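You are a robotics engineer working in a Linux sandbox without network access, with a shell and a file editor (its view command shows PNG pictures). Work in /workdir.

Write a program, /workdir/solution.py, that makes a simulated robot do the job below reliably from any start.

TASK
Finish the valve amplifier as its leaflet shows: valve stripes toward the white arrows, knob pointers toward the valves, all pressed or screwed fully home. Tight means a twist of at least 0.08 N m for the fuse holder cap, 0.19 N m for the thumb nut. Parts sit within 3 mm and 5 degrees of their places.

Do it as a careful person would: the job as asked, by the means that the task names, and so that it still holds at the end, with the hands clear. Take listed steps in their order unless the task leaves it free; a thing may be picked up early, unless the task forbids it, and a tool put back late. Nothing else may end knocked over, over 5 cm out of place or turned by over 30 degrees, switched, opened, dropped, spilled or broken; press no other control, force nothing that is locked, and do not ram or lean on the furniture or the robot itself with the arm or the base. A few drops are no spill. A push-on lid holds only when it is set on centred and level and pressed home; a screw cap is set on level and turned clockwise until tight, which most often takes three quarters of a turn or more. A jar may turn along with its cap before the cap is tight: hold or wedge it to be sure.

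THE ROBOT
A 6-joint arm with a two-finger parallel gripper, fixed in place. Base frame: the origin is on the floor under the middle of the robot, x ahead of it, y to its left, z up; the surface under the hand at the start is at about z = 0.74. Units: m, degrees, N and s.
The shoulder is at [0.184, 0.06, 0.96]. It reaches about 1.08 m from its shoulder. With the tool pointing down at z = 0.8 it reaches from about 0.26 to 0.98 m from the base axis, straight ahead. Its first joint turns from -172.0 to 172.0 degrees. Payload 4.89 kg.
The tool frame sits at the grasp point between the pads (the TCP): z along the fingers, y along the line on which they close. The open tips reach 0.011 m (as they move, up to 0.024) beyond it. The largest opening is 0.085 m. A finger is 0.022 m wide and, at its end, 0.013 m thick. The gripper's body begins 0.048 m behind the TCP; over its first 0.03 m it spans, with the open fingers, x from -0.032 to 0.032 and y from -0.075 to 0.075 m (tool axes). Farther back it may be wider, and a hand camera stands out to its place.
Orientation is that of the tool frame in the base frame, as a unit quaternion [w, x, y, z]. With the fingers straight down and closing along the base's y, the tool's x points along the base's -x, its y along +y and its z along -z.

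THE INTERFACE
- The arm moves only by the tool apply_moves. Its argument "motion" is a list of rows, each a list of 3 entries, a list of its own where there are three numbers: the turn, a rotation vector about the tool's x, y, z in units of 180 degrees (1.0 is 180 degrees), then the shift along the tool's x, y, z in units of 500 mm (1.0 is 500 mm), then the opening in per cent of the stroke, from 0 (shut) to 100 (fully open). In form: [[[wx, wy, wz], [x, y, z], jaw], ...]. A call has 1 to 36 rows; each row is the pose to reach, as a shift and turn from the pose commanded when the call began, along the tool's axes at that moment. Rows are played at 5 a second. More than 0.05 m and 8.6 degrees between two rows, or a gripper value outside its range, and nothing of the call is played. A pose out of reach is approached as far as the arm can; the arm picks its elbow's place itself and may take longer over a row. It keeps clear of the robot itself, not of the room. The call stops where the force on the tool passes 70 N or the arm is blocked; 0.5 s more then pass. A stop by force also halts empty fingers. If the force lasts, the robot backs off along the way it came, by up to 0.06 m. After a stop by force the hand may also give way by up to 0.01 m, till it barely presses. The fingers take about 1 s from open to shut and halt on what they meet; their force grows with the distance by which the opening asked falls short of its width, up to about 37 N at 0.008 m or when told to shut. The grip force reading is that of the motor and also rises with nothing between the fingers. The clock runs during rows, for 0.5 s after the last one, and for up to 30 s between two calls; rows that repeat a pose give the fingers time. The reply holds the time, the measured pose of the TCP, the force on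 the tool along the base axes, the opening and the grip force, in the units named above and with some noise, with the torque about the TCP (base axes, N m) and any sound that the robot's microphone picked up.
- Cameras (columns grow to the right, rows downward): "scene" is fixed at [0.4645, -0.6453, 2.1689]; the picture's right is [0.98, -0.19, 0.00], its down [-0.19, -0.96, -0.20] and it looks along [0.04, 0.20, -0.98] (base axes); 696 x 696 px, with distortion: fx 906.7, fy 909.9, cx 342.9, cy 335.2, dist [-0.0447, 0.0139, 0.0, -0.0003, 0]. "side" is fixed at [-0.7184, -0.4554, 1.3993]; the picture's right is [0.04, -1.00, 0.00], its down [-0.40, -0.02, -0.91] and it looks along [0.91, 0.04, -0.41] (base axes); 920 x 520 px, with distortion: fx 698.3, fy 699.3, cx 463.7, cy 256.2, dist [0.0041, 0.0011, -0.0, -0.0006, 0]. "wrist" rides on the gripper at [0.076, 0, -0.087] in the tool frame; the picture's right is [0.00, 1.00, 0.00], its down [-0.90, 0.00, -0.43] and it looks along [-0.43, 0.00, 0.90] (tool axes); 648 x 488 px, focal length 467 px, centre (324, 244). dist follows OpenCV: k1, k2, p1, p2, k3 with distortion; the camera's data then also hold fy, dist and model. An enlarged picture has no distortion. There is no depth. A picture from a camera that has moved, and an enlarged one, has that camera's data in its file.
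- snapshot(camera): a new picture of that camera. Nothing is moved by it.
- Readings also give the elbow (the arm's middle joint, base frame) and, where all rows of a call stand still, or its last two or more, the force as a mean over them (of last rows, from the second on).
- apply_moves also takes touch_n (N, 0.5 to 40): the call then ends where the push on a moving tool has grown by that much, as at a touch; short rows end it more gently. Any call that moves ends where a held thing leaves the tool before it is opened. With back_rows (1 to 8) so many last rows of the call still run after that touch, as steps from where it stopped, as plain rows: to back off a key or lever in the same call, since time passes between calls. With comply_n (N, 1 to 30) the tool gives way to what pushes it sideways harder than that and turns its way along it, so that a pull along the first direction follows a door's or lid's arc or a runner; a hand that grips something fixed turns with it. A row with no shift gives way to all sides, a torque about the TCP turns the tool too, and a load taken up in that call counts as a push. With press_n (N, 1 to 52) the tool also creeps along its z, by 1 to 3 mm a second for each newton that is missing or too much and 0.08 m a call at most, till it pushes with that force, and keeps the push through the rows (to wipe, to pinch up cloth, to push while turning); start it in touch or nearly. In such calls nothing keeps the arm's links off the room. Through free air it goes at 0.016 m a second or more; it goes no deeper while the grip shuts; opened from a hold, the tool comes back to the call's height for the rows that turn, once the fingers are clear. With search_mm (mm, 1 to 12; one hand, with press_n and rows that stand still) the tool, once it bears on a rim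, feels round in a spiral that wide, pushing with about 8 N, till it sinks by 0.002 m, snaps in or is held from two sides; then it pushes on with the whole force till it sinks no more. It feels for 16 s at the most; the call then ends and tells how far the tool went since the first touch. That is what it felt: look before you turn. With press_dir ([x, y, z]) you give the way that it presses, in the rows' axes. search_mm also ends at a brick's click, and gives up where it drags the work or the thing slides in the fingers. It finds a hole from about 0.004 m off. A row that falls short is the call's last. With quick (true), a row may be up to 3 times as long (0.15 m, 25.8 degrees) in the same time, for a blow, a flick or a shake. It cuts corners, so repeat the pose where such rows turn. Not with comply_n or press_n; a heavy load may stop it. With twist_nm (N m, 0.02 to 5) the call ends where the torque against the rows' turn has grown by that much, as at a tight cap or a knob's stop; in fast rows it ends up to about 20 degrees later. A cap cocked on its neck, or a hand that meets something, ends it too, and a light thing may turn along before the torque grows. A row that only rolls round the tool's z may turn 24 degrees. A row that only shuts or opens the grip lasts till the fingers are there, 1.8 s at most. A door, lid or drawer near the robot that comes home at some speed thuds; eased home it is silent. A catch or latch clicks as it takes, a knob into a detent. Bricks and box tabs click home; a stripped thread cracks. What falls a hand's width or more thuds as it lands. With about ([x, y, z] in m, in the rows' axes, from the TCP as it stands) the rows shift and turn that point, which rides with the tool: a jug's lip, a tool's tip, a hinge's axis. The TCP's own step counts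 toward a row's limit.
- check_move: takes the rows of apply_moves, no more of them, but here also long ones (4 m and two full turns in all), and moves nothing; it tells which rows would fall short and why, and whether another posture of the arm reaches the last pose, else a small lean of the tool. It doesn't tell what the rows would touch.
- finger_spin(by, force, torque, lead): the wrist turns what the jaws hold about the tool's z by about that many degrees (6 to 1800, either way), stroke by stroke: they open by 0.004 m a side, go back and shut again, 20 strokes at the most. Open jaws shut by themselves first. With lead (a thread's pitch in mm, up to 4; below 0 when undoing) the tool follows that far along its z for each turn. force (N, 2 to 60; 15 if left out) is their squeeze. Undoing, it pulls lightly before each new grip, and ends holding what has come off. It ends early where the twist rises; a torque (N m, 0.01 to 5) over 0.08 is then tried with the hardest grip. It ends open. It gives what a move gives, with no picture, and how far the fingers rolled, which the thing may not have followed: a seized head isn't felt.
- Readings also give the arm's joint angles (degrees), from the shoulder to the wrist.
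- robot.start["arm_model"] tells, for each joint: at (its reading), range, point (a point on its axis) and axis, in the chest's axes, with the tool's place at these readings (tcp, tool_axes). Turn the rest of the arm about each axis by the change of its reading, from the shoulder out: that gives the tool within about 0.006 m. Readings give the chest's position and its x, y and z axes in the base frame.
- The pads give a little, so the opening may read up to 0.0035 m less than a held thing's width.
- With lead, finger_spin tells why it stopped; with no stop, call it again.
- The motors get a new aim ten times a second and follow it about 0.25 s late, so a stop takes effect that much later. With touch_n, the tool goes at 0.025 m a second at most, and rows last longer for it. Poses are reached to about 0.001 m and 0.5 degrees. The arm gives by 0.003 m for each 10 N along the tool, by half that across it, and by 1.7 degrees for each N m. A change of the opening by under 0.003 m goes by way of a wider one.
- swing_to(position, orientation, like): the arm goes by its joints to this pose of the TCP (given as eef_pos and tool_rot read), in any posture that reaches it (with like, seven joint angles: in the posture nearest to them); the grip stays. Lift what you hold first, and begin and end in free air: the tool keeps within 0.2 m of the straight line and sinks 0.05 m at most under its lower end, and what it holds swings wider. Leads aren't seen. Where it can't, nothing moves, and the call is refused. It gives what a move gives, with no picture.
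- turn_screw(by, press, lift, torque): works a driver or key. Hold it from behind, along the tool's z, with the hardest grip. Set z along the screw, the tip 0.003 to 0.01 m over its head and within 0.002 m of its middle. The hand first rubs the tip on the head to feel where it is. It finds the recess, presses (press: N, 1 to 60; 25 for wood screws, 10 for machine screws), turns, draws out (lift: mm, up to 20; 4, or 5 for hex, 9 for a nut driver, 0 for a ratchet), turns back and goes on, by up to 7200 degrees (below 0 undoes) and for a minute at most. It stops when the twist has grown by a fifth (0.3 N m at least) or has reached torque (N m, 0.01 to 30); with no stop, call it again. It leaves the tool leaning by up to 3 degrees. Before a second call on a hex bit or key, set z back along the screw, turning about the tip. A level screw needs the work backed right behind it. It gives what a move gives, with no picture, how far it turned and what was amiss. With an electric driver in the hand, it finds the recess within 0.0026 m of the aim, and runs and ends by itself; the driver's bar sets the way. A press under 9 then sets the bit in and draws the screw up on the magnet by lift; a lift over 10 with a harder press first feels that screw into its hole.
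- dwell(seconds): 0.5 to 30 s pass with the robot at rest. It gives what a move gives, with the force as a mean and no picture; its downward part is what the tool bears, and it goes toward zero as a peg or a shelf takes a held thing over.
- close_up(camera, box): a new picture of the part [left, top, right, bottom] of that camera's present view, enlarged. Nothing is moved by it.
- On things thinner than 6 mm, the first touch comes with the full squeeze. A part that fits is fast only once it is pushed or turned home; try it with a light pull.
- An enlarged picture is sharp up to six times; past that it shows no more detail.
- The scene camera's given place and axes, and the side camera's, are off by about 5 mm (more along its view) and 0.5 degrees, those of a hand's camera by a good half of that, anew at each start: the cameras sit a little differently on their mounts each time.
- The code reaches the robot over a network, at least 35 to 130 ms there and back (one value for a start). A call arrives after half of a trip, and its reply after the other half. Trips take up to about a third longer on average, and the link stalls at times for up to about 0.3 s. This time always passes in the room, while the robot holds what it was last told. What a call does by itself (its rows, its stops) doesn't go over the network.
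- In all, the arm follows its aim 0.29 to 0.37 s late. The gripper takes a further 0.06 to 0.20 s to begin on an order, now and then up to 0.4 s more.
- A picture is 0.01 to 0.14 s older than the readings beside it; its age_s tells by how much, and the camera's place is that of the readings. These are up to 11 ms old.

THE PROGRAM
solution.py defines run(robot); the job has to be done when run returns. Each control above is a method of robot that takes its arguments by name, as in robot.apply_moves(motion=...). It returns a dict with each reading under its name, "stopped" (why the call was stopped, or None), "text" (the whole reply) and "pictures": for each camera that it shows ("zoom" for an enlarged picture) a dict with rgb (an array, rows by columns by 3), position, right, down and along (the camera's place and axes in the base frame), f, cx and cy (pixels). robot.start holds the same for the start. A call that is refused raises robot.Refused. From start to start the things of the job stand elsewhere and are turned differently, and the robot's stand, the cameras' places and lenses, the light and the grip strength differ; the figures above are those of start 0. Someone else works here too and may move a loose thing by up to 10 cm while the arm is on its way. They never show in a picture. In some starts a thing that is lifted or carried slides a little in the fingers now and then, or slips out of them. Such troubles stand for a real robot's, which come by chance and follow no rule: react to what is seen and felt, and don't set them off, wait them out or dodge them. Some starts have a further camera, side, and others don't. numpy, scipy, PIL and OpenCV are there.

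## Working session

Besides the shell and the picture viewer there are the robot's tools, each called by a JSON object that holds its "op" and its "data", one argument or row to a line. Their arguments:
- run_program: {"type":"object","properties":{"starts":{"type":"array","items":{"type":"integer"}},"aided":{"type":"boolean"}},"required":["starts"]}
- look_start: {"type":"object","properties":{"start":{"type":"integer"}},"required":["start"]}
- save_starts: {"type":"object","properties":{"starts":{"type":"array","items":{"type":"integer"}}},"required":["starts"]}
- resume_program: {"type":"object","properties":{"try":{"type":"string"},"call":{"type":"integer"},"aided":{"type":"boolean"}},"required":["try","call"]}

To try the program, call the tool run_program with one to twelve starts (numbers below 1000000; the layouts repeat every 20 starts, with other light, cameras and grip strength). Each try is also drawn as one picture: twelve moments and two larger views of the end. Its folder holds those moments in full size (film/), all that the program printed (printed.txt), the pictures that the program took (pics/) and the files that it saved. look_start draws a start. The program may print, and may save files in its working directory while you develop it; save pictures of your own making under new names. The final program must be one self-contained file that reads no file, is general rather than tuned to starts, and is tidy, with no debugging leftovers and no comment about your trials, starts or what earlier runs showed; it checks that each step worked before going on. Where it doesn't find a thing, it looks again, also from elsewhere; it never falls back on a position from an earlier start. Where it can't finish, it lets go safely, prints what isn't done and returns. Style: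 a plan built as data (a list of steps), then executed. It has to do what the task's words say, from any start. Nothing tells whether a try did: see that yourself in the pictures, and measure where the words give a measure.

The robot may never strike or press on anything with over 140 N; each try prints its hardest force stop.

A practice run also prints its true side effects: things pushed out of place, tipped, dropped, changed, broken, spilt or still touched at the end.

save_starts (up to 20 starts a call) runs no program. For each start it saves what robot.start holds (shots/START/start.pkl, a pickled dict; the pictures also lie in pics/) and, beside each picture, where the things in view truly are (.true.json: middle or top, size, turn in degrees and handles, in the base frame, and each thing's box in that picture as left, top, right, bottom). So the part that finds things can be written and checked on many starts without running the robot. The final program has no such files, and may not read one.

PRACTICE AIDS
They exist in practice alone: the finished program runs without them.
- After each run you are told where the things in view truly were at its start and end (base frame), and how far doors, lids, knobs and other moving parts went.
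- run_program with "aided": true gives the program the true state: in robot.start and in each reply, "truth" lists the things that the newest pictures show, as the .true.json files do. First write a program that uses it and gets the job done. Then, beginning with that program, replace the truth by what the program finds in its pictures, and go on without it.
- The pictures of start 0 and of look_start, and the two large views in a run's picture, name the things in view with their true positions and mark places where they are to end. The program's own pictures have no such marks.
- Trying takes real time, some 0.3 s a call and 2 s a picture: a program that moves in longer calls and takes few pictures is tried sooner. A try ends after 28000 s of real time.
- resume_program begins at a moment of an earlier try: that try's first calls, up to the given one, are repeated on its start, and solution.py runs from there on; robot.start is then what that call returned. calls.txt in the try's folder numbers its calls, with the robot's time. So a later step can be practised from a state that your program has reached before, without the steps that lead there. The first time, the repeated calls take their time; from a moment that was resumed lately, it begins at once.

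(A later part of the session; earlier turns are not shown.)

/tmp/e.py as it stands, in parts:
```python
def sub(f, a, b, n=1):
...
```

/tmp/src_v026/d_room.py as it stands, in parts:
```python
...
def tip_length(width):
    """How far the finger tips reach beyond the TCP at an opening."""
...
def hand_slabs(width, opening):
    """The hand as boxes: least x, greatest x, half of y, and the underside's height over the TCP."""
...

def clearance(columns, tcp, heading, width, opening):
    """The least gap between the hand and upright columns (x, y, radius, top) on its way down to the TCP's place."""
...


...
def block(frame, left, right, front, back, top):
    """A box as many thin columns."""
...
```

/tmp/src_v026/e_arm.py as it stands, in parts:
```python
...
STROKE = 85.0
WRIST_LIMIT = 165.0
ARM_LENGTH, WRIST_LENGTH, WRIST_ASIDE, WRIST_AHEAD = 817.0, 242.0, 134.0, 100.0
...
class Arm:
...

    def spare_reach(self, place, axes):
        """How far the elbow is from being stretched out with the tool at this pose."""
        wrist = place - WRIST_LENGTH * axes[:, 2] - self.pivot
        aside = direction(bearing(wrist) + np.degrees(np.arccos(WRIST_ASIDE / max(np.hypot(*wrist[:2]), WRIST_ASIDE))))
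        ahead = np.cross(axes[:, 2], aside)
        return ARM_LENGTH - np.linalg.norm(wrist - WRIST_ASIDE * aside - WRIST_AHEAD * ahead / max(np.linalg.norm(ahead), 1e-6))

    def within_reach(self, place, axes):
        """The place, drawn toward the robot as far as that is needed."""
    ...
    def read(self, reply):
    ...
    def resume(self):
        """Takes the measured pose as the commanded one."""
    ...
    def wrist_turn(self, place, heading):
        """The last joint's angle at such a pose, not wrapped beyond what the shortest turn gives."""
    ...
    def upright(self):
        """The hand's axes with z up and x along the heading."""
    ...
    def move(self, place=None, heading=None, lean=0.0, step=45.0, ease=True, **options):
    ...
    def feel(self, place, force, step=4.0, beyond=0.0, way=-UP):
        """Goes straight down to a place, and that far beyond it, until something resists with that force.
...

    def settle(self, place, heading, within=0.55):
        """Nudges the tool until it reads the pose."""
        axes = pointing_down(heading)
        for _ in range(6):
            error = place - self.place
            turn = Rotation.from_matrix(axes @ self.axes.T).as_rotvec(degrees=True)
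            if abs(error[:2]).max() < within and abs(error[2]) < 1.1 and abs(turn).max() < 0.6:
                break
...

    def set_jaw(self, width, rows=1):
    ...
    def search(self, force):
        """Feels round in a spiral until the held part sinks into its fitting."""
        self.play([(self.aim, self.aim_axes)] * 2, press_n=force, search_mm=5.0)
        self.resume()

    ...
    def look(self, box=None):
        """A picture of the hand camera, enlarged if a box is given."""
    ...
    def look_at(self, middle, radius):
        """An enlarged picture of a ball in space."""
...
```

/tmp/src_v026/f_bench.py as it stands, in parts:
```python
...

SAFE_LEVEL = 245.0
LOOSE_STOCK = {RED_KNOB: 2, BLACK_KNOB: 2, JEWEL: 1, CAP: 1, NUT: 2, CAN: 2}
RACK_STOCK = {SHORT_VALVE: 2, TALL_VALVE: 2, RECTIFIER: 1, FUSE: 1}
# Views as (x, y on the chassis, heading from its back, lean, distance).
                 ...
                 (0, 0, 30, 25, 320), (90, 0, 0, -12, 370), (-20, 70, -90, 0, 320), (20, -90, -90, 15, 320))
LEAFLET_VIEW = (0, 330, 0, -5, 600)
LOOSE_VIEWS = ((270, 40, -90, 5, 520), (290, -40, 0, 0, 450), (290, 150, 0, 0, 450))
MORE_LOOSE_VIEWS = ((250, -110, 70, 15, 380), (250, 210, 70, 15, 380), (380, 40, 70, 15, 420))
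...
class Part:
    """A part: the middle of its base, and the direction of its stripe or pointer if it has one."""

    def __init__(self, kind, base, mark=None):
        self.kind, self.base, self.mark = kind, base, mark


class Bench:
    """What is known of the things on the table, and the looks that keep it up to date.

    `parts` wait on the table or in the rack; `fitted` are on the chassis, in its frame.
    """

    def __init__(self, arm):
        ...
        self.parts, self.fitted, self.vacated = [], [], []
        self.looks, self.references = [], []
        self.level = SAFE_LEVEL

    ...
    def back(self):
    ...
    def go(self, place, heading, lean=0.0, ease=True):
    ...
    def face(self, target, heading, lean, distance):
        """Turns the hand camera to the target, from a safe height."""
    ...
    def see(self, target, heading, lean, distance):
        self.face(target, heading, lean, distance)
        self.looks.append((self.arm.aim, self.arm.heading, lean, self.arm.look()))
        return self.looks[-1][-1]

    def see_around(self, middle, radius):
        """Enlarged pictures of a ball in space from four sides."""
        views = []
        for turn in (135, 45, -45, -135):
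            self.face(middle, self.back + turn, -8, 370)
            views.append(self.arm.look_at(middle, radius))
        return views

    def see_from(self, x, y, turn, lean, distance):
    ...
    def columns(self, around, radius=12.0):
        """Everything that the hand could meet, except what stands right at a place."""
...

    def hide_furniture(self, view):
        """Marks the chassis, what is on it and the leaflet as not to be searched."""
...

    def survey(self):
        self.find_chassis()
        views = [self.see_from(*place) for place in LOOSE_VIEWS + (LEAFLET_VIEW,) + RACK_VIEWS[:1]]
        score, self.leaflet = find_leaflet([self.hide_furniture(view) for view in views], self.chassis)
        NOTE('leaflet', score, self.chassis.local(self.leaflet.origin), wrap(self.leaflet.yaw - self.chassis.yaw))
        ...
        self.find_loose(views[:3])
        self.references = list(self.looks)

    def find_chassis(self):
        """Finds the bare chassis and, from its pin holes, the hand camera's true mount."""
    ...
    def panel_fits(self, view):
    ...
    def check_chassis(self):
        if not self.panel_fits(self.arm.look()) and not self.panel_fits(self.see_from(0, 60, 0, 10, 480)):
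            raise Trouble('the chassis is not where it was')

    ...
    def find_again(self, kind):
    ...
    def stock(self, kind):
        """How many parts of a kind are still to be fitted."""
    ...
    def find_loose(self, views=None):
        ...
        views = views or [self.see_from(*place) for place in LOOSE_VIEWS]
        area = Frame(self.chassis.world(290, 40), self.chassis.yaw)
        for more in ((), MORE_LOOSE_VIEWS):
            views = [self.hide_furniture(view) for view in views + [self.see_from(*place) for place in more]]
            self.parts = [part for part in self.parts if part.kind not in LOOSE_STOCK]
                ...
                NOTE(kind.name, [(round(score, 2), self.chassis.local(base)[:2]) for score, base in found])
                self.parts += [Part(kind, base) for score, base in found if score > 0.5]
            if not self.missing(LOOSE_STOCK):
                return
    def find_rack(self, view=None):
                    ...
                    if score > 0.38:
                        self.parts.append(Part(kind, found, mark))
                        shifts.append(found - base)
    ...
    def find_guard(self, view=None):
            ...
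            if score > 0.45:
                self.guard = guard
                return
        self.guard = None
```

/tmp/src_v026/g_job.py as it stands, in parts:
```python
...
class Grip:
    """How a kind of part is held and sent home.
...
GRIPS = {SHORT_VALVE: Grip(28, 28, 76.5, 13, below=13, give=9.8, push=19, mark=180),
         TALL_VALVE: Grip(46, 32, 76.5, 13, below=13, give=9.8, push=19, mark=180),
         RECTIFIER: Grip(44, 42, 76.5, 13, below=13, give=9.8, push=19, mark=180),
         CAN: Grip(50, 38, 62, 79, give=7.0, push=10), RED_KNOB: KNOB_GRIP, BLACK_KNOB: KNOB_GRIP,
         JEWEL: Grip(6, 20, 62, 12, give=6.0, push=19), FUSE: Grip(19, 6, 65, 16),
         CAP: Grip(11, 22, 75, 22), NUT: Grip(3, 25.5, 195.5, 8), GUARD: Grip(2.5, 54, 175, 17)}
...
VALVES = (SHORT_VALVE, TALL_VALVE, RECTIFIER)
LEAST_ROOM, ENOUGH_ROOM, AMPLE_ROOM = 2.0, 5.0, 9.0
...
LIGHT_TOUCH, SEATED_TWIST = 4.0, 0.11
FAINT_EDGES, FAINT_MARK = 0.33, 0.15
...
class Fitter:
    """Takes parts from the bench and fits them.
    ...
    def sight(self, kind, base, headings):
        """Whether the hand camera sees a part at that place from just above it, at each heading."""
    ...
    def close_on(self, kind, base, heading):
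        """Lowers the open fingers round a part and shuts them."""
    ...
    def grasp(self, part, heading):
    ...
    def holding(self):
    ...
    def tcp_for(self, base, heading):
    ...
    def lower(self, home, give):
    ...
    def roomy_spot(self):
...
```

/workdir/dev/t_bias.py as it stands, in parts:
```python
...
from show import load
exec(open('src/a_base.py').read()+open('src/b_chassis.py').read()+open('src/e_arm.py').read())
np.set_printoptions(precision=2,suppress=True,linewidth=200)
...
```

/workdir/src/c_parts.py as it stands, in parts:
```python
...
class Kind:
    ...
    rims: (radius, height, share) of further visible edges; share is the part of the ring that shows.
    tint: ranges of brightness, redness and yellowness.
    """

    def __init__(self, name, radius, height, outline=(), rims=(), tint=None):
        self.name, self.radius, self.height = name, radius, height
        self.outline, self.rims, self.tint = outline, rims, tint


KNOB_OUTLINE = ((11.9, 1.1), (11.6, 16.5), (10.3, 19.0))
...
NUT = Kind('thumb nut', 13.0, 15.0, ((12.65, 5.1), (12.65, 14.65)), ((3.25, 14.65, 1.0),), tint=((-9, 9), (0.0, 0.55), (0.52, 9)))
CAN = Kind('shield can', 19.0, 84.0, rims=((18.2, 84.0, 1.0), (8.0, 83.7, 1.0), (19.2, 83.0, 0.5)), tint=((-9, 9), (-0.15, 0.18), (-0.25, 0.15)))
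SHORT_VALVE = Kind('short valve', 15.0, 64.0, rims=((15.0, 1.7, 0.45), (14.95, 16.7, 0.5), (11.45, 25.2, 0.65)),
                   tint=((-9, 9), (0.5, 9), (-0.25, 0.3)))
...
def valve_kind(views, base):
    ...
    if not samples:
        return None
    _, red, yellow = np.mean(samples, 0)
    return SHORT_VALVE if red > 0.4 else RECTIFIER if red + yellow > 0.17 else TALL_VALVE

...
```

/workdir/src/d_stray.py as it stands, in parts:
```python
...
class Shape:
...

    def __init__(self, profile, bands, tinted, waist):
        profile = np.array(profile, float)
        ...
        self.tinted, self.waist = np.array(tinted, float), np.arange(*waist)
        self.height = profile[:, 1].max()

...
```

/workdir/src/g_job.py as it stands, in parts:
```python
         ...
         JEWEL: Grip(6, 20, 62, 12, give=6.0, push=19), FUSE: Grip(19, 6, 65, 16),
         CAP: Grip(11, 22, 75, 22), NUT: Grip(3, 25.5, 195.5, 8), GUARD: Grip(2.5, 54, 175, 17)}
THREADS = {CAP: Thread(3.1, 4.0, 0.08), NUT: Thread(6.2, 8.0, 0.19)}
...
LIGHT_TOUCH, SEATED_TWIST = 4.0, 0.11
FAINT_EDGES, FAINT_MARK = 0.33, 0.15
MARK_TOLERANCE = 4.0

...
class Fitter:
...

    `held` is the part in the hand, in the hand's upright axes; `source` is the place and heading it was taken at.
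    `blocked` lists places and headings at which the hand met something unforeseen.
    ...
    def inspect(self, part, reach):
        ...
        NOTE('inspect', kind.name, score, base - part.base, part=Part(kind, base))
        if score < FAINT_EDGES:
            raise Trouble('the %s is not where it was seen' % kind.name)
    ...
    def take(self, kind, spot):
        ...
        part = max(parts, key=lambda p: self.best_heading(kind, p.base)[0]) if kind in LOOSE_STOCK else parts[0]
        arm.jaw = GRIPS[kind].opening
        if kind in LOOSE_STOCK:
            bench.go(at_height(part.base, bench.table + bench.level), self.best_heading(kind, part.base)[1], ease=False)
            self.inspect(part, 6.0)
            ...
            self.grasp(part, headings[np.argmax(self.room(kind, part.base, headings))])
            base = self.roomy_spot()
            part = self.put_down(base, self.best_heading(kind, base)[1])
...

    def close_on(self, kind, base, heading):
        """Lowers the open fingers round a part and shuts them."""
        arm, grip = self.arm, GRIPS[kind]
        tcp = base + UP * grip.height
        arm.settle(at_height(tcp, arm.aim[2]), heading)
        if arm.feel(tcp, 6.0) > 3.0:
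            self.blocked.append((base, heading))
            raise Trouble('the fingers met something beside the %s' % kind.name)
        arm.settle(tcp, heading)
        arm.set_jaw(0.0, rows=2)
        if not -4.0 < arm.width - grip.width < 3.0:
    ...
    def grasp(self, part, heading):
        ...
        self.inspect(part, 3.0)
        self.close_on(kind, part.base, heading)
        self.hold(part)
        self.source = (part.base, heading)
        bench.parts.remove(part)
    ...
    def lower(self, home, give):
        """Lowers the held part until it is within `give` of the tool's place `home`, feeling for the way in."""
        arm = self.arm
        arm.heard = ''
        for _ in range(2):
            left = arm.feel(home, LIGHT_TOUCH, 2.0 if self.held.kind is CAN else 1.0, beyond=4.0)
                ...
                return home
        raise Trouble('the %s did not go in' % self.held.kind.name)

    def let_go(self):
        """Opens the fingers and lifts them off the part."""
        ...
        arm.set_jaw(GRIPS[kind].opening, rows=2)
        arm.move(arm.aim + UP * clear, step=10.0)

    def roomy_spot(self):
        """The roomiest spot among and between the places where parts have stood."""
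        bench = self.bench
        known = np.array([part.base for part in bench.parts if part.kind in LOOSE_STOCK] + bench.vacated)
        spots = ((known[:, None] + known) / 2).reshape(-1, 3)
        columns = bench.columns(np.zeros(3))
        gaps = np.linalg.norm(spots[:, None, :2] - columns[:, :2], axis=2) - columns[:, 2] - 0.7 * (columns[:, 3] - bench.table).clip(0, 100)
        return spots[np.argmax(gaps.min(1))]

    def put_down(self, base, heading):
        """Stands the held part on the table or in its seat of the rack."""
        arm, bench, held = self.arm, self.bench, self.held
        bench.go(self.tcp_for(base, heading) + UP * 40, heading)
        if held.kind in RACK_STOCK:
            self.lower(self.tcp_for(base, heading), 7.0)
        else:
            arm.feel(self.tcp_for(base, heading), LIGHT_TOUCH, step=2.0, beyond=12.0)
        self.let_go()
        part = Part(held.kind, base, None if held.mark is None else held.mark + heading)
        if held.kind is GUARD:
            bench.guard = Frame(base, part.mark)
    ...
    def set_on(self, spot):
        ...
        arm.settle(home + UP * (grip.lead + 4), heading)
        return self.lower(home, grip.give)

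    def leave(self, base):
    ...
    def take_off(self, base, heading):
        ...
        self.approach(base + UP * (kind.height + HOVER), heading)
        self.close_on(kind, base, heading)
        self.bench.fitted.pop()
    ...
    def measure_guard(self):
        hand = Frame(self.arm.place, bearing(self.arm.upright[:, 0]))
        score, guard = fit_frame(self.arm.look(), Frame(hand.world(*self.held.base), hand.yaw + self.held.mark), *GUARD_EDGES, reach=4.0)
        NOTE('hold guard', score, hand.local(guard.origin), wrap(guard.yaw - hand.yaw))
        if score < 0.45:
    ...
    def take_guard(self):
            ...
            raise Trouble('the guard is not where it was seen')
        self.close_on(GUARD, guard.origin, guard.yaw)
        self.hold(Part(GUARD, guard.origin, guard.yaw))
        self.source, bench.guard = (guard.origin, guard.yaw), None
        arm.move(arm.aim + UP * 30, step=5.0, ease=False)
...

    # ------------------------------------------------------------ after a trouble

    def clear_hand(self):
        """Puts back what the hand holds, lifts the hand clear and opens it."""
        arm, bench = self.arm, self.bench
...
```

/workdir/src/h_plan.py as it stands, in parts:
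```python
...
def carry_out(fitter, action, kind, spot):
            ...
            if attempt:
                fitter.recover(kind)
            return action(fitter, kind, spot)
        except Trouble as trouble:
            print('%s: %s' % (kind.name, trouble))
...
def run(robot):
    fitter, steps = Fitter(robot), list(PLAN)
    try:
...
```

```bash
cd /workdir; git mv 2>/dev/null; mv src/h_plan.py src/i_plan.py; python3 - <<'E'
exec(open('/tmp/e.py').read())
# room
sub('d_room.py','def clearance(columns,','''def hand_cloud(width, opening):
    """Points on the hand's surface, in the tool's axes."""
    points = []
    for low, high, half, under in hand_slabs(width, opening):
        spans = ((low, high), (-half, half), (-60 if under < 50 else -142, -under))
        x, y, z = np.meshgrid(*(np.linspace(a, b, int((b - a) / 5) + 2) for a, b in spans))
        points.append(np.stack([x, y, z], -1)[(x == low) | (x == high) | (abs(y) == half) | (z == -under)])
    return np.vstack(points)


def underside(points):
    """The lowest of the points that lie above each other."""
    points = points[np.argsort(points[:, 2])]
    return points[np.unique(np.rint(points[:, :2] / 2) @ [1000, 1], return_index=True)[1]]


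def clearance(columns,''')
# arm
sub('e_arm.py','''    def spare_reach(self, place, axes):
        """How far the elbow is from being stretched out with the tool at this pose."""
        wrist = place - WRIST_LENGTH * axes[:, 2] - self.pivot
        aside = direction(bearing(wrist) + np.degrees(np.arccos(WRIST_ASIDE / max(np.hypot(*wrist[:2]), WRIST_ASIDE))))
        ahead = np.cross(axes[:, 2], aside)
        return ARM_LENGTH - np.linalg.norm(wrist - WRIST_ASIDE * aside - WRIST_AHEAD * ahead / max(np.linalg.norm(ahead), 1e-6))
''','''    def wrist_joints(self, place, axes):
        """The middles of the wrist's three joints with the tool at this pose, from the hand to the forearm."""
        last = place - WRIST_LENGTH * axes[:, 2]
        spread = np.degrees(np.arccos(WRIST_ASIDE / max(apart(last, self.pivot), WRIST_ASIDE)))
        aside = direction(bearing(last - self.pivot) + spread)
        second = last - WRIST_AHEAD * unit(np.cross(axes[:, 2], aside))
        return np.array([last, second, second - WRIST_ASIDE * aside])

    def spare_reach(self, place, axes):
        """How far the elbow is from being stretched out with the tool at this pose."""
        return ARM_LENGTH - np.linalg.norm(self.wrist_joints(place, axes)[-1] - self.pivot)
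''')
sub('e_arm.py','''    def settle(self, place, heading, within=0.55):
        """Nudges the tool until it reads the pose."""
        axes = pointing_down(heading)
''','''    def settle(self, place, heading, lean=0.0):
        """Nudges the tool until it reads the pose."""
        axes = pointing_down(heading, lean)
''')
sub('e_arm.py','.max() < within and','.max() < 0.55 and')
sub('e_arm.py','press_n=force, search_mm=5.0)','press_n=force, search_mm=5.0, press_dir=list(-UP @ self.aim_axes))')
# bench
sub('f_bench.py','''    """A part: the middle of its base, and the direction of its stripe or pointer if it has one."""

    def __init__(self, kind, base, mark=None):
        self.kind, self.base, self.mark = kind, base, mark
''','''    """A part: the middle of its base, and the direction of its stripe or pointer if it has one.

    It is `sure` if it is known to stand upright there.
    """

    def __init__(self, kind, base, mark=None, sure=True, axis=UP):
        self.kind, self.base, self.mark, self.sure, self.axis = kind, base, mark, sure, axis
''')
sub('f_bench.py','''    `parts` wait on the table or in the rack; `fitted` are on the chassis, in its frame.
''','''    `parts` wait on the table or in the rack; `fitted` are on the chassis, in its frame.
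    `references` are the poses and pictures of the first survey, and `surveyed` the parts' bodies at that time.
''')
sub('f_bench.py','''        self.looks, self.references = [], []
''','''        self.references, self.surveyed, self.grey = [], None, None
''')
sub('f_bench.py','''        self.looks.append((self.arm.aim, self.arm.heading, lean, self.arm.look()))
        return self.looks[-1][-1]

    def see_around(self, middle, radius):
        """Enlarged pictures of a ball in space from four sides."""
        views = []
        for turn in (135, 45, -45, -135):
            self.face(middle, self.back + turn, -8, 370)
            views.append(self.arm.look_at(middle, radius))
        return views
''','''        view = self.arm.look()
        if self.surveyed is None:
            self.references.append((self.arm.aim, self.arm.heading, lean, view))
        return view
''')
sub('f_bench.py','LEAFLET_VIEW = (0, 330, 0, -5, 600)\n','OVERVIEW = (0, 60, 0, 10, 480)\nLEAFLET_VIEW = (0, 330, 0, -5, 600)\n')
sub('f_bench.py','''        self.find_chassis()
        views =''','''        self.find_chassis()
        self.grey = table_grey(self.see_from(*OVERVIEW))
        views =''')
sub('f_bench.py','        self.references = list(self.looks)\n','        self.surveyed = self.bodies()\n')
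sub('f_bench.py','self.panel_fits(self.see_from(0, 60, 0, 10, 480))','self.panel_fits(self.see_from(*OVERVIEW))')
sub('f_bench.py','''        area = Frame(self.chassis.world(290, 40), self.chassis.yaw)
''','''        area = Frame(self.chassis.world(290, 40), self.chassis.yaw)
        known = [part for part in self.parts if part.sure]
''')
sub('f_bench.py','''                self.parts += [Part(kind, base) for score, base in found if score > 0.5]
''','''                for base in (base for score, base in found if score > 0.5):
                    unmoved = any(part.kind is kind and apart(part.base, base) < 6 for part in known)
                    self.parts.append(Part(kind, base, sure=unmoved or self.surveyed is None))
''')
sub('f_bench.py','self.parts.append(Part(kind, found, mark))','self.parts.append(Part(kind, found, mark, sure=strength > FAINT_MARK))')
sub('f_bench.py','''    def hide_furniture(self, view):''','''    def relief(self):
        """The heights of all that is known, with the unsurveyed corner at the back right as out of bounds."""
        return Relief(self.chassis.origin, np.vstack([self.columns(np.zeros(3)), block(self.chassis, 460, 760, 190, 490, 250)]))

    def bodies(self):
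        """The corners of a convex body round each round part, whether it waits or is fitted."""
        things = [(part.kind, part.base) for part in self.parts]
        things += [(part.kind, self.chassis.world(*part.base)) for part in self.fitted if part.kind is not GUARD]
        return [np.vstack([ring_points(base, np.eye(3), kind.radius + 3, z, np.arange(0, 360, 30)) for z in (0, kind.height + 2)])
                for kind, base in things]

    def hide_furniture(self, view):''')
sub('f_bench.py','''        self.guard = None
''' if False else '''                self.guard = guard
                return
        self.guard = None
''','''                self.guard = guard
                return
        view = self.see_from(*OVERVIEW)
        score, guard = max((find_guard(view, Frame(self.chassis.world(0, 0, top - GUARD_TOP + 3), self.chassis.yaw), 20, range(-8, 9, 4))
                            for top in (POST_SHOULDER, POST_TOP)), key=lambda found: found[0])
        NOTE('guard on the posts', score, self.chassis.local(guard.origin))
        self.guard = guard if score > 0.45 else None

    def changes(self, kind):
        """Repeats the survey's looks. Gives the places where something new has the colour of a kind of part."""
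        pairs = []
        for place, heading, lean, old in self.references:
            self.go(place, heading, lean, ease=False)
            new = self.arm.look()
            old.remount(self.arm.mount)
            for corners in self.bodies():
                cover(new, corners)
            pairs.append((painted_over(old, self.surveyed), new))
        return new_spots(pairs, kind, self.relief(), Frame(self.chassis.world(0, 40), self.chassis.yaw))

    def locate(self, kind, around):
        """Looks from four sides at a part that lies near a place in any attitude. Gives the match, 1 being fair, and the part."""
        relief, views = self.relief(), []
        for turn in (135, 45, -45, -135):
            self.face(around, self.back + turn, -8, 370)
            views.append(self.arm.look_at(around, max(kind.height, 45)))
            relief.shade(views[-1], around)
        score, base, axis = fit_pose(views, kind, around, relief, self.grey)
        mark = max(stripe(view, kind, base) for view in views)[1] if kind in RACK_STOCK else None
        NOTE('locate', kind.name, score, self.chassis.local(around), self.chassis.local(base), np.degrees(np.arccos(axis[2])), mark)
        return score / SHAPES[kind].fair, Part(kind, base, mark, axis=axis)

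    def find_stray(self, kind):
        """Finds a part that has fallen or been moved: first where it is believed to be, then anywhere. None if it is not found."""
        for part in [part for part in self.parts if part.kind is kind and not part.sure]:
            self.parts.remove(part)
            match, stray = self.locate(kind, part.base + UP * min(kind.radius, kind.height / 2))
            if match > 1.2:
                return stray
        best, found = 1.0, None
        for spot in self.changes(kind)[:4]:
            match, stray = self.locate(kind, spot)
            if match > best:
                best, found = match, stray
            if best > 1.4:
                break
        return found
''')
sub('f_bench.py','SAFE_LEVEL = 245.0\n','SAFE_LEVEL = 245.0\nFAINT_MARK = 0.15\n')
# job
sub('g_job.py','FAINT_EDGES, FAINT_MARK = 0.33, 0.15\n','')
sub('c_parts.py','''    tint: ranges of brightness, redness and yellowness.
    """

    def __init__(self, name, radius, height, outline=(), rims=(), tint=None):
        self.name, self.radius, self.height = name, radius, height
        self.outline, self.rims, self.tint = outline, rims, tint
''','''    tint: ranges of brightness, redness and yellowness.
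    faint: the least strength that its edges have in a close look.
    """

    def __init__(self, name, radius, height, outline=(), rims=(), tint=None, faint=0.33):
        self.name, self.radius, self.height = name, radius, height
        self.outline, self.rims, self.tint, self.faint = outline, rims, tint, faint
''')
sub('c_parts.py','(19.2, 83.0, 0.5)), tint=((-9, 9), (-0.15, 0.18), (-0.25, 0.15)))','(19.2, 83.0, 0.5)),\n           tint=((-9, 9), (-0.15, 0.18), (-0.25, 0.15)), faint=0.21)')
sub('g_job.py','score < FAINT_EDGES','score < kind.faint',3)
sub('g_job.py','GUARD: Grip(2.5, 54, 175, 17)}','GUARD: Grip(2.5, 54, 175, 17, give=10.0)}')
sub('g_job.py','''        arm.jaw = GRIPS[kind].opening
        if kind in LOOSE_STOCK:
''','''        part.sure, arm.jaw = False, GRIPS[kind].opening
        if kind in LOOSE_STOCK:
''')
sub('g_job.py','''    def close_on(self, kind, base, heading):
        """Lowers the open fingers round a part and shuts them."""
        arm, grip = self.arm, GRIPS[kind]
        tcp = base + UP * grip.height
        arm.settle(at_height(tcp, arm.aim[2]), heading)
        if arm.feel(tcp, 6.0) > 3.0:
            self.blocked.append((base, heading))
            raise Trouble('the fingers met something beside the %s' % kind.name)
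        arm.settle(tcp, heading)
''','''    def close_on(self, kind, tcp, heading, lean=0.0):
        """Lowers the open fingers round a part and shuts them."""
        arm, grip = self.arm, GRIPS[kind]
        arm.settle(at_height(tcp, arm.aim[2]), heading, lean)
        if arm.feel(tcp, 6.0) > 3.0:
            self.blocked.append((tcp, heading))
            raise Trouble('the fingers met something beside the %s' % kind.name)
        arm.settle(tcp, heading, lean)
''')
sub('g_job.py','self.close_on(kind, part.base, heading)','self.close_on(kind, part.base + UP * grip.height, heading)')
sub('g_job.py','self.close_on(kind, base, heading)','self.close_on(kind, base + UP * grip.height, heading)')
sub('g_job.py','self.close_on(GUARD, guard.origin, guard.yaw)','self.close_on(GUARD, guard.world(0, 0, grip.height), guard.yaw)')
sub('g_job.py','''        """Lowers the held part until it is within `give` of the tool's place `home`, feeling for the way in."""''',
'''        """Lowers the held part until it is within `give` of the tool's place `home`, feeling for the way in.

        Gives that place as it was felt, or None if the part did not go in.
        """''')
sub('g_job.py','''        raise Trouble('the %s did not go in' % self.held.kind.name)

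    def let_go(self):''','''        return None

    def let_go(self, lean=0.0):''')
sub('g_job.py','arm.move(arm.aim + UP * clear, step=10.0)','arm.move(arm.aim + UP * clear, lean=lean, step=10.0)')
sub('g_job.py','''        return self.lower(home, grip.give)
''','''        home = self.lower(home, grip.give)
        if home is None:
            raise Trouble('the %s did not go in' % kind.name)
        return home
''')
sub('g_job.py','''    def roomy_spot(self):
        """The roomiest spot among and between the places where parts have stood."""''','''    def roomy_spots(self):
        """Spots among and between the places where parts have stood, the roomiest first."""''')
sub('g_job.py','''        spots = ((known[:, None] + known) / 2).reshape(-1, 3)
''','''        spots = np.unique(((known[:, None] + known) / 2).reshape(-1, 3), axis=0)
''')
sub('g_job.py','return spots[np.argmax(gaps.min(1))]','return spots[np.argsort(-gaps.min(1))]')
sub('g_job.py','base = self.roomy_spot()','base = self.roomy_spots()[0]')
sub('g_job.py','''    def put_down(self, base, heading):
        """Stands the held part on the table or in its seat of the rack."""
        arm, bench, held = self.arm, self.bench, self.held
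        bench.go(self.tcp_for(base, heading) + UP * 40, heading)
        if held.kind in RACK_STOCK:
            self.lower(self.tcp_for(base, heading), 7.0)
        else:
            arm.feel(self.tcp_for(base, heading), LIGHT_TOUCH, step=2.0, beyond=12.0)
        self.let_go()
        part = Part(held.kind, base, None if held.mark is None else held.mark + heading)
''','''    def put_down(self, base, heading, lean=0.0):
        """Sets the held part on the table or into a seat of the rack."""
        arm, bench, held = self.arm, self.bench, self.held
        tcp, sure = self.tcp_for(base, heading), held.sure
        bench.go(tcp + UP * 40, heading, lean)
        arm.settle(tcp + UP * 40, heading, lean)
        if held.kind in RACK_STOCK and base[2] > bench.table + 2:
            sure = self.lower(tcp, 7.0) is not None and sure
        else:
            arm.feel(tcp, LIGHT_TOUCH, step=2.0, beyond=12.0)
        self.let_go(lean)
        part = Part(held.kind, base, None if held.mark is None else held.mark + heading, sure)
''')
sub('g_job.py','''        hand = Frame(self.arm.place, bearing(self.arm.upright[:, 0]))
        score, guard = fit_frame(self.arm.look(), Frame(hand.world(*self.held.base), hand.yaw + self.held.mark), *GUARD_EDGES, reach=4.0)
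''','''        hand, view = Frame(self.arm.place, bearing(self.arm.upright[:, 0])), self.arm.look()
        guard = Frame(hand.world(*self.held.base) - UP * 4, hand.yaw + self.held.mark)
        _, shift = edge_fit(view, *(guard.world(*edges.T) for edges in GUARD_EDGES), hand.axes.T[[0, 2]], (4.0, 7.0))
        score, guard = fit_frame(view, Frame(guard.origin + shift, guard.yaw), *GUARD_EDGES, reach=2.5)
''')
s=open('/workdir/src/g_job.py').read(); s=s[:s.index("\n    # ------------------------------------------------------------ after a trouble")]; open('/workdir/src/g_job.py','w').write(s)
sub('g_job.py','`source` is the place and heading it was taken at.','`source` is the place, heading and lean at which to put it back.')
sub('g_job.py','self.source = (part.base, heading)','self.source = (part.base, heading, 0.0)')
sub('g_job.py','(guard.origin, guard.yaw), None','(guard.origin, guard.yaw, 0.0), None')
sub('d_stray.py','''def __init__(self, profile, bands, tinted, waist):''','''def __init__(self, profile, bands, tinted, waist, fair=0.3):''')
sub('d_stray.py','''self.height = profile[:, 1].max()''','''self.height, self.fair = profile[:, 1].max(), fair''')
sub('i_plan.py','''                fitter.recover(kind)
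''','''                fitter.recover(kind)
            fitter.make_ready(kind)
''')
sub('i_plan.py','Fitter(robot), list(PLAN)','Rescuer(robot), list(PLAN)')
E
cat > src/h_rescue.py <<'E'


# ---------------------------------------------------------------- after a trouble

LEANS = (-42.0, -35.0, -20.0, 0.0, 20.0, 40.0, 55.0, 62.0)
WRIST_RADIUS = 62
RESCUE_ROUNDS = 6


class Hold:
    """A way to take a fallen part and to turn it by leaning the hand.

    tcp, heading, lean: the hand's pose as it shuts; release: its lean as it lets go.
    foot: where the part then meets the table, seen from the TCP along the heading.
    upright: whether the part then stands; otherwise it lies, to be taken once more.
    """

    def __init__(self, worth, tcp, heading, lean, release, foot, upright):
        self.worth, self.tcp, self.heading, self.lean = worth, tcp, heading, lean
        self.release, self.foot, self.upright = release, foot, upright


def holds(stray, relief, heading, lean):
    """The best ways to take a fallen part at one heading and lean, one for each attitude it can be turned to."""
    kind, grip, axes = stray.kind, GRIPS[stray.kind], pointing_down(heading, lean)
    cloud, tip = hand_cloud(grip.width, grip.opening), tip_length(grip.width)
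    waist = stray.base + np.outer(SHAPES[kind].waist, stray.axis)
    line = stray.base + np.outer(np.linspace(0, kind.height, 15), stray.axis)
    outline = np.vstack([line + side * kind.radius * np.cross(stray.axis, axes[:, 1]) for side in (-1, 0, 1)])

    tcps = (waist[2::4, None] + np.outer(np.arange(-9, 10, 3), direction(heading))).reshape(-1, 3) - (tip - 12) * axes[:, 2]
    hand = underside(cloud @ axes.T)
    tcps[:, 2] += np.maximum(relief.lift(tcps[:, None] + hand, 2) + 1.5, 0)
    x, _, z = np.moveaxis((waist - tcps[:, None]) @ axes, -1, 0)
    pinched = ((abs(x) < 10) & (z < tip - 1) & (z > tip - 30)).sum(1)
    x, _, z = np.moveaxis((outline - tcps[:, None]) @ axes, -1, 0)
    low, high, _, under = hand_slabs(grip.width, grip.opening)[4:].T[..., None, None]
    free = (pinched >= 5) & ~((x > low - 2) & (x < high + 2) & (-z > under - 2)).any((0, 2))
    if not free.any():
        return
    tcps = tcps[free]
    worth = np.minimum(pinched[free], 14) + 4 * (relief.lift(tcps[:, None] + hand, 6) < -1)
    worth = worth - 0.15 * np.linalg.norm(tcps + (tip - 10) * axes[:, 2] - line.mean(0), axis=1)

    slant = np.degrees(np.arctan2(-stray.axis @ direction(heading), stray.axis[2]))
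    for goal in (0.0, 90.0, -90.0):
        release = lean + wrap(slant - goal)
        if LEANS[0] <= release <= LEANS[-1]:
            turned = (outline - tcps[:, None]) @ axes @ pointing_down(0.0, release).T
            bottom = turned[..., 2].min(1)
            floor = np.minimum(bottom, (cloud @ pointing_down(0.0, release)[2]).min() - 1.0)
            total = worth - 1.5 * (bottom - floor) - 0.03 * (abs(lean) + abs(release)) + 8 * (goal == 0) * 2
            i = np.argmax(total)
            yield Hold(total[i], tcps[i], heading, lean, release, np.array([turned[i, :, 0].mean(), 0.0, floor[i]]), goal == 0)


class Rescuer(Fitter):
    """A fitter that can also clear its hand after a trouble, and stand fallen parts up again."""

    def clear_hand(self):
        """Puts back what the hand holds, lifts the hand clear and opens it."""
        arm, bench = self.arm, self.bench
        arm.resume()
        if self.holding():
            arm.move(arm.aim + UP * 30, lean=arm.lean, step=5.0)
            self.put_down(*self.source)
        else:
            self.held, bench.level = None, SAFE_LEVEL
            arm.set_jaw(min(max(arm.width + 8.0, arm.jaw), STROKE))
        self.withdraw()

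    def withdraw(self):
        arm, bench = self.arm, self.bench
        clear = at_height(arm.aim, max(arm.aim[2], bench.table + bench.level + 30))
        bench.go(arm.within_reach(clear, pointing_down(arm.heading)), arm.heading, ease=False)
        arm.set_jaw(STROKE)

    def recover(self, kind):
        self.clear_hand()
        self.bench.find_again(kind)

    def reaches(self, relief, tcp, heading, lean):
        """Whether the arm can take a leaning pose with its wrist clear of everything."""
        arm, axes = self.arm, pointing_down(heading, lean)
        joints = arm.wrist_joints(tcp, axes)
        chain = np.vstack([tcp - 180 * axes[:, 2], joints, (joints[1:] + joints[:-1]) / 2])
        return (abs(arm.wrist_turn(tcp, heading)) < WRIST_LIMIT - 20 and apart(joints[0], arm.pivot) > 280
                and min(arm.spare_reach(tcp + UP * rise, axes) for rise in (0, 60)) > 10
                and relief.lift(chain, WRIST_RADIUS) < -WRIST_RADIUS)

    def free_seats(self):
        seats = self.bench.rack.world(np.array(RACK_SEATS), 0, RACK_TOP)
        return [seat for seat in seats if all(apart(seat, part.base) > 20 for part in self.bench.parts)]

    def landing(self, kind, hold, relief, spots):
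        """The place, heading and lean at which to set a part down, or None. A part that is laid down needs room to be taken again."""
        grip, racked = GRIPS[kind], kind in VALVES and hold.upright
        cloud = hand_cloud(grip.width, grip.opening)
        leans = [hold.release] + ([] if hold.upright else [LEANS[1], LEANS[-2]])
        hands = [underside(cloud @ pointing_down(0.0, lean).T) for lean in leans]
        headings = sorted(self.bench.back + np.arange(-180.0, 180.0, 15.0), key=lambda h: abs(wrap(h - hold.heading)))
        for margin in (12, 4):
            for spot in self.free_seats() if racked else spots:
                for heading in headings:
                    tcp = spot - rot_z(heading) @ hold.foot
                    if all(relief.lift(tcp + hand @ rot_z(heading).T, margin) < max(spot[2] - tcp[2] - hand[:, 2].min(), 0) + 0.1
                           and self.reaches(relief, tcp, heading, lean) for hand, lean in zip(hands, leans)):
                        return spot, heading, hold.release
        return None

    def plan_shift(self, stray):
        """The best way to take a fallen part, and where to set it down."""
        relief, spots = self.bench.relief(), self.roomy_spots()[:15]
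        headings = bearing(stray.axis) + np.arange(0.0, 360.0, 15.0 if abs(stray.axis[2]) > 0.975 else 180.0)
        options = [hold for heading in headings for lean in LEANS for hold in holds(stray, relief, heading, lean)
                   if self.reaches(relief, hold.tcp, heading, lean)]
        for hold in options:
            hold.worth -= 20 * sum(apart(place, hold.tcp) < 20 and abs(wrap(heading - hold.heading)) < 18 for place, heading in self.blocked)
        for hold in sorted(options, key=lambda hold: -hold.worth)[:20]:
            landing = self.landing(stray.kind, hold, relief, spots)
            if landing:
                return hold, landing
        raise Trouble('there is no room to take the fallen %s' % stray.kind.name)

    def shift(self, stray):
        """Takes a fallen part and sets it down in the open: upright if one turn of the hand does that, else lying."""
        arm, bench, kind = self.arm, self.bench, stray.kind
        hold, landing = self.plan_shift(stray)
        NOTE('shift', vars(hold), bench.chassis.local(landing[0]), wrap(landing[1] - bench.back))
        arm.jaw = GRIPS[kind].opening
        bench.go(hold.tcp + UP * 60, hold.heading, hold.lean)
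        self.close_on(kind, hold.tcp, hold.heading, hold.lean)
        self.held, self.source = Part(kind, hold.foot, sure=False), landing
        hang = max(np.linalg.norm(stray.base + stray.axis * height - hold.tcp) for height in (0, kind.height))
        bench.level = max(SAFE_LEVEL, POST_TOP + 35 + hang)
        arm.move(arm.aim + UP * 40, lean=hold.lean, step=5.0, ease=False)
        self.put_down(*landing)
        self.withdraw()

    def turn_in_rack(self, part):
        """Turns a valve in its seat until its stripe points along the rack, so that it can be taken and fitted."""
        turn = wrap(self.bench.rack.yaw + 180 - part.mark)
        if abs(turn) > 35:
            headings = self.bench.rack.yaw + np.arange(0.0, 360.0, 10.0)
            room = np.minimum(self.room(part.kind, part.base, headings), self.room(part.kind, part.base, headings + turn))
            heading = headings[np.argmax(np.minimum(room, AMPLE_ROOM) + 3 * self.sight(part.kind, part.base, headings))]
            self.grasp(part, heading)
            self.put_down(part.base, heading + turn)

    def make_ready(self, kind):
        """Sees to it that all parts of a kind stand upright on the table or in the rack."""
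        bench = self.bench
        for _ in range(RESCUE_ROUNDS):
            if kind not in SHAPES or sum(part.kind is kind and part.sure for part in bench.parts) >= bench.stock(kind):
                return
            stray = bench.find_stray(kind)
            if stray is None:
                return
            stands = self.free_seats() if kind in VALVES else [at_height(stray.base + stray.axis * kind.height / 2, bench.table)]
            stand = min(stands, key=lambda place: apart(place, stray.base))
            if stray.axis[2] < 0.97 or np.linalg.norm(stand - stray.base) > 5:
                self.shift(stray)
            elif kind in VALVES:
                bench.parts.append(Part(kind, at_height(stray.base, stand[2]), stray.mark))
                self.turn_in_rack(bench.parts[-1])
            else:
                bench.parts.append(Part(kind, stand))
E
sed -i 's/\[f-g\]/[f-h]/' dev/fallen.py; cat /tmp/a.txt /tmp/b.txt
```

```text
66 80 red knob 0.38 [-1.1 -1.2 -3.3] tilt 81/90 [ 118.4 -107.8   12.1] BAD
68 92 lamp jewe 0.39 [-0.2  0.8 -1.7] tilt 93/0 [122.5 -36.2  72.1] BAD
70 90 black kno 0.30 [ 0.5 -1.7  0.6] tilt 8/0 [162.6  83.7  71.1] BAD
74 114 lamp jewe 0.40 [0.6 0.6 0.8] tilt 13/0 [141.3  15.5  71.6] BAD
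64 83 short val 0.03 [ 2.4 -0.4 17.4] tilt 93/93 [-487.4   98.9   -4.9] BAD
64 95 rectifier 0.01 [  6.6  41.1 -25.6] tilt 176/88 [-62.7 -72.7  80.1] BAD
```

```bash
cd /workdir; ls; wc -l src/*.py; ps aux | grep python | head; tail -50 /tmp/a.txt; tail -40 /tmp/b.txt
```

```text
__pycache__
build.sh
dev
final.sh
pics
runs
shots
solution.py
src
start0
   155 src/a_base.py
    85 src/b_chassis.py
   377 src/c_parts.py
    83 src/d_room.py
   178 src/d_stray.py
   235 src/e_arm.py
   281 src/f_bench.py
   470 src/g_job.py
   167 src/h_rescue.py
    62 src/i_plan.py
  2093 total
agent     3374  0.0  0.0   4320  2672 ?        S    19:18   0:00 grep python
66 80 red knob 0.38 [-1.1 -1.2 -3.3] tilt 81/90 [ 118.4 -107.8   12.1] BAD
68 92 lamp jewe 0.39 [-0.2  0.8 -1.7] tilt 93/0 [122.5 -36.2  72.1] BAD
70 90 black kno 0.30 [ 0.5 -1.7  0.6] tilt 8/0 [162.6  83.7  71.1] BAD
74 114 lamp jewe 0.40 [0.6 0.6 0.8] tilt 13/0 [141.3  15.5  71.6] BAD
75 87 lamp jewe 0.49 [0.1 0.5 1.1] tilt 16/0 [262.  -61.6  10.2] BAD
77 94 lamp jewe 0.37 [-1.   0.1 -1.5] tilt 76/0 [223.7  78.2  10.3] BAD
red knob 0.68/0.7/+0 0.75/0.9/+5 0.78/0.6/+4 0.86/0.6/-1 0.61/1.1/-2 0.75/0.4/+2 0.76/0.7/+1 0.70/1.1/+1 0.77/1.0/+1 0.82/0.7/-1 0.76/0.9/+2 0.73/0.2/+3 0.84/0.5/-2 0.77/0.6/+4
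black knob 0.48/1.1/+0 0.64/1.1/+5 0.68/0.6/+2 0.48/0.7/+1 0.77/0.4/+3 0.69/0.7/+4 0.77/1.5/+3 0.73/0.5/+2
lamp jewel 0.46/1.0/+1 0.50/0.8/+2 0.56/1.0/+2
thumb nut 0.58/0.4/+5
fuse holder cap 0.65/0.7/+0 0.68/0.3/+0 0.74/0.6/+0 0.67/0.4/+0 0.68/0.9/+1 0.82/0.4/+2
3.2s
64 83 short val 0.03 [ 2.4 -0.4 17.4] tilt 93/93 [-487.4   98.9   -4.9] BAD
64 95 rectifier 0.01 [  6.6  41.1 -25.6] tilt 176/88 [-62.7 -72.7  80.1] BAD
69 82 tall valv 0.18 [ -8.5 -21.8  35.3] tilt 139/67 [-72.    7.3  91.5] BAD
70 74 short val 0.21 [-3.9 -3.2 18.8] tilt 162/18 [-200.8   45.1   42.1] BAD
```

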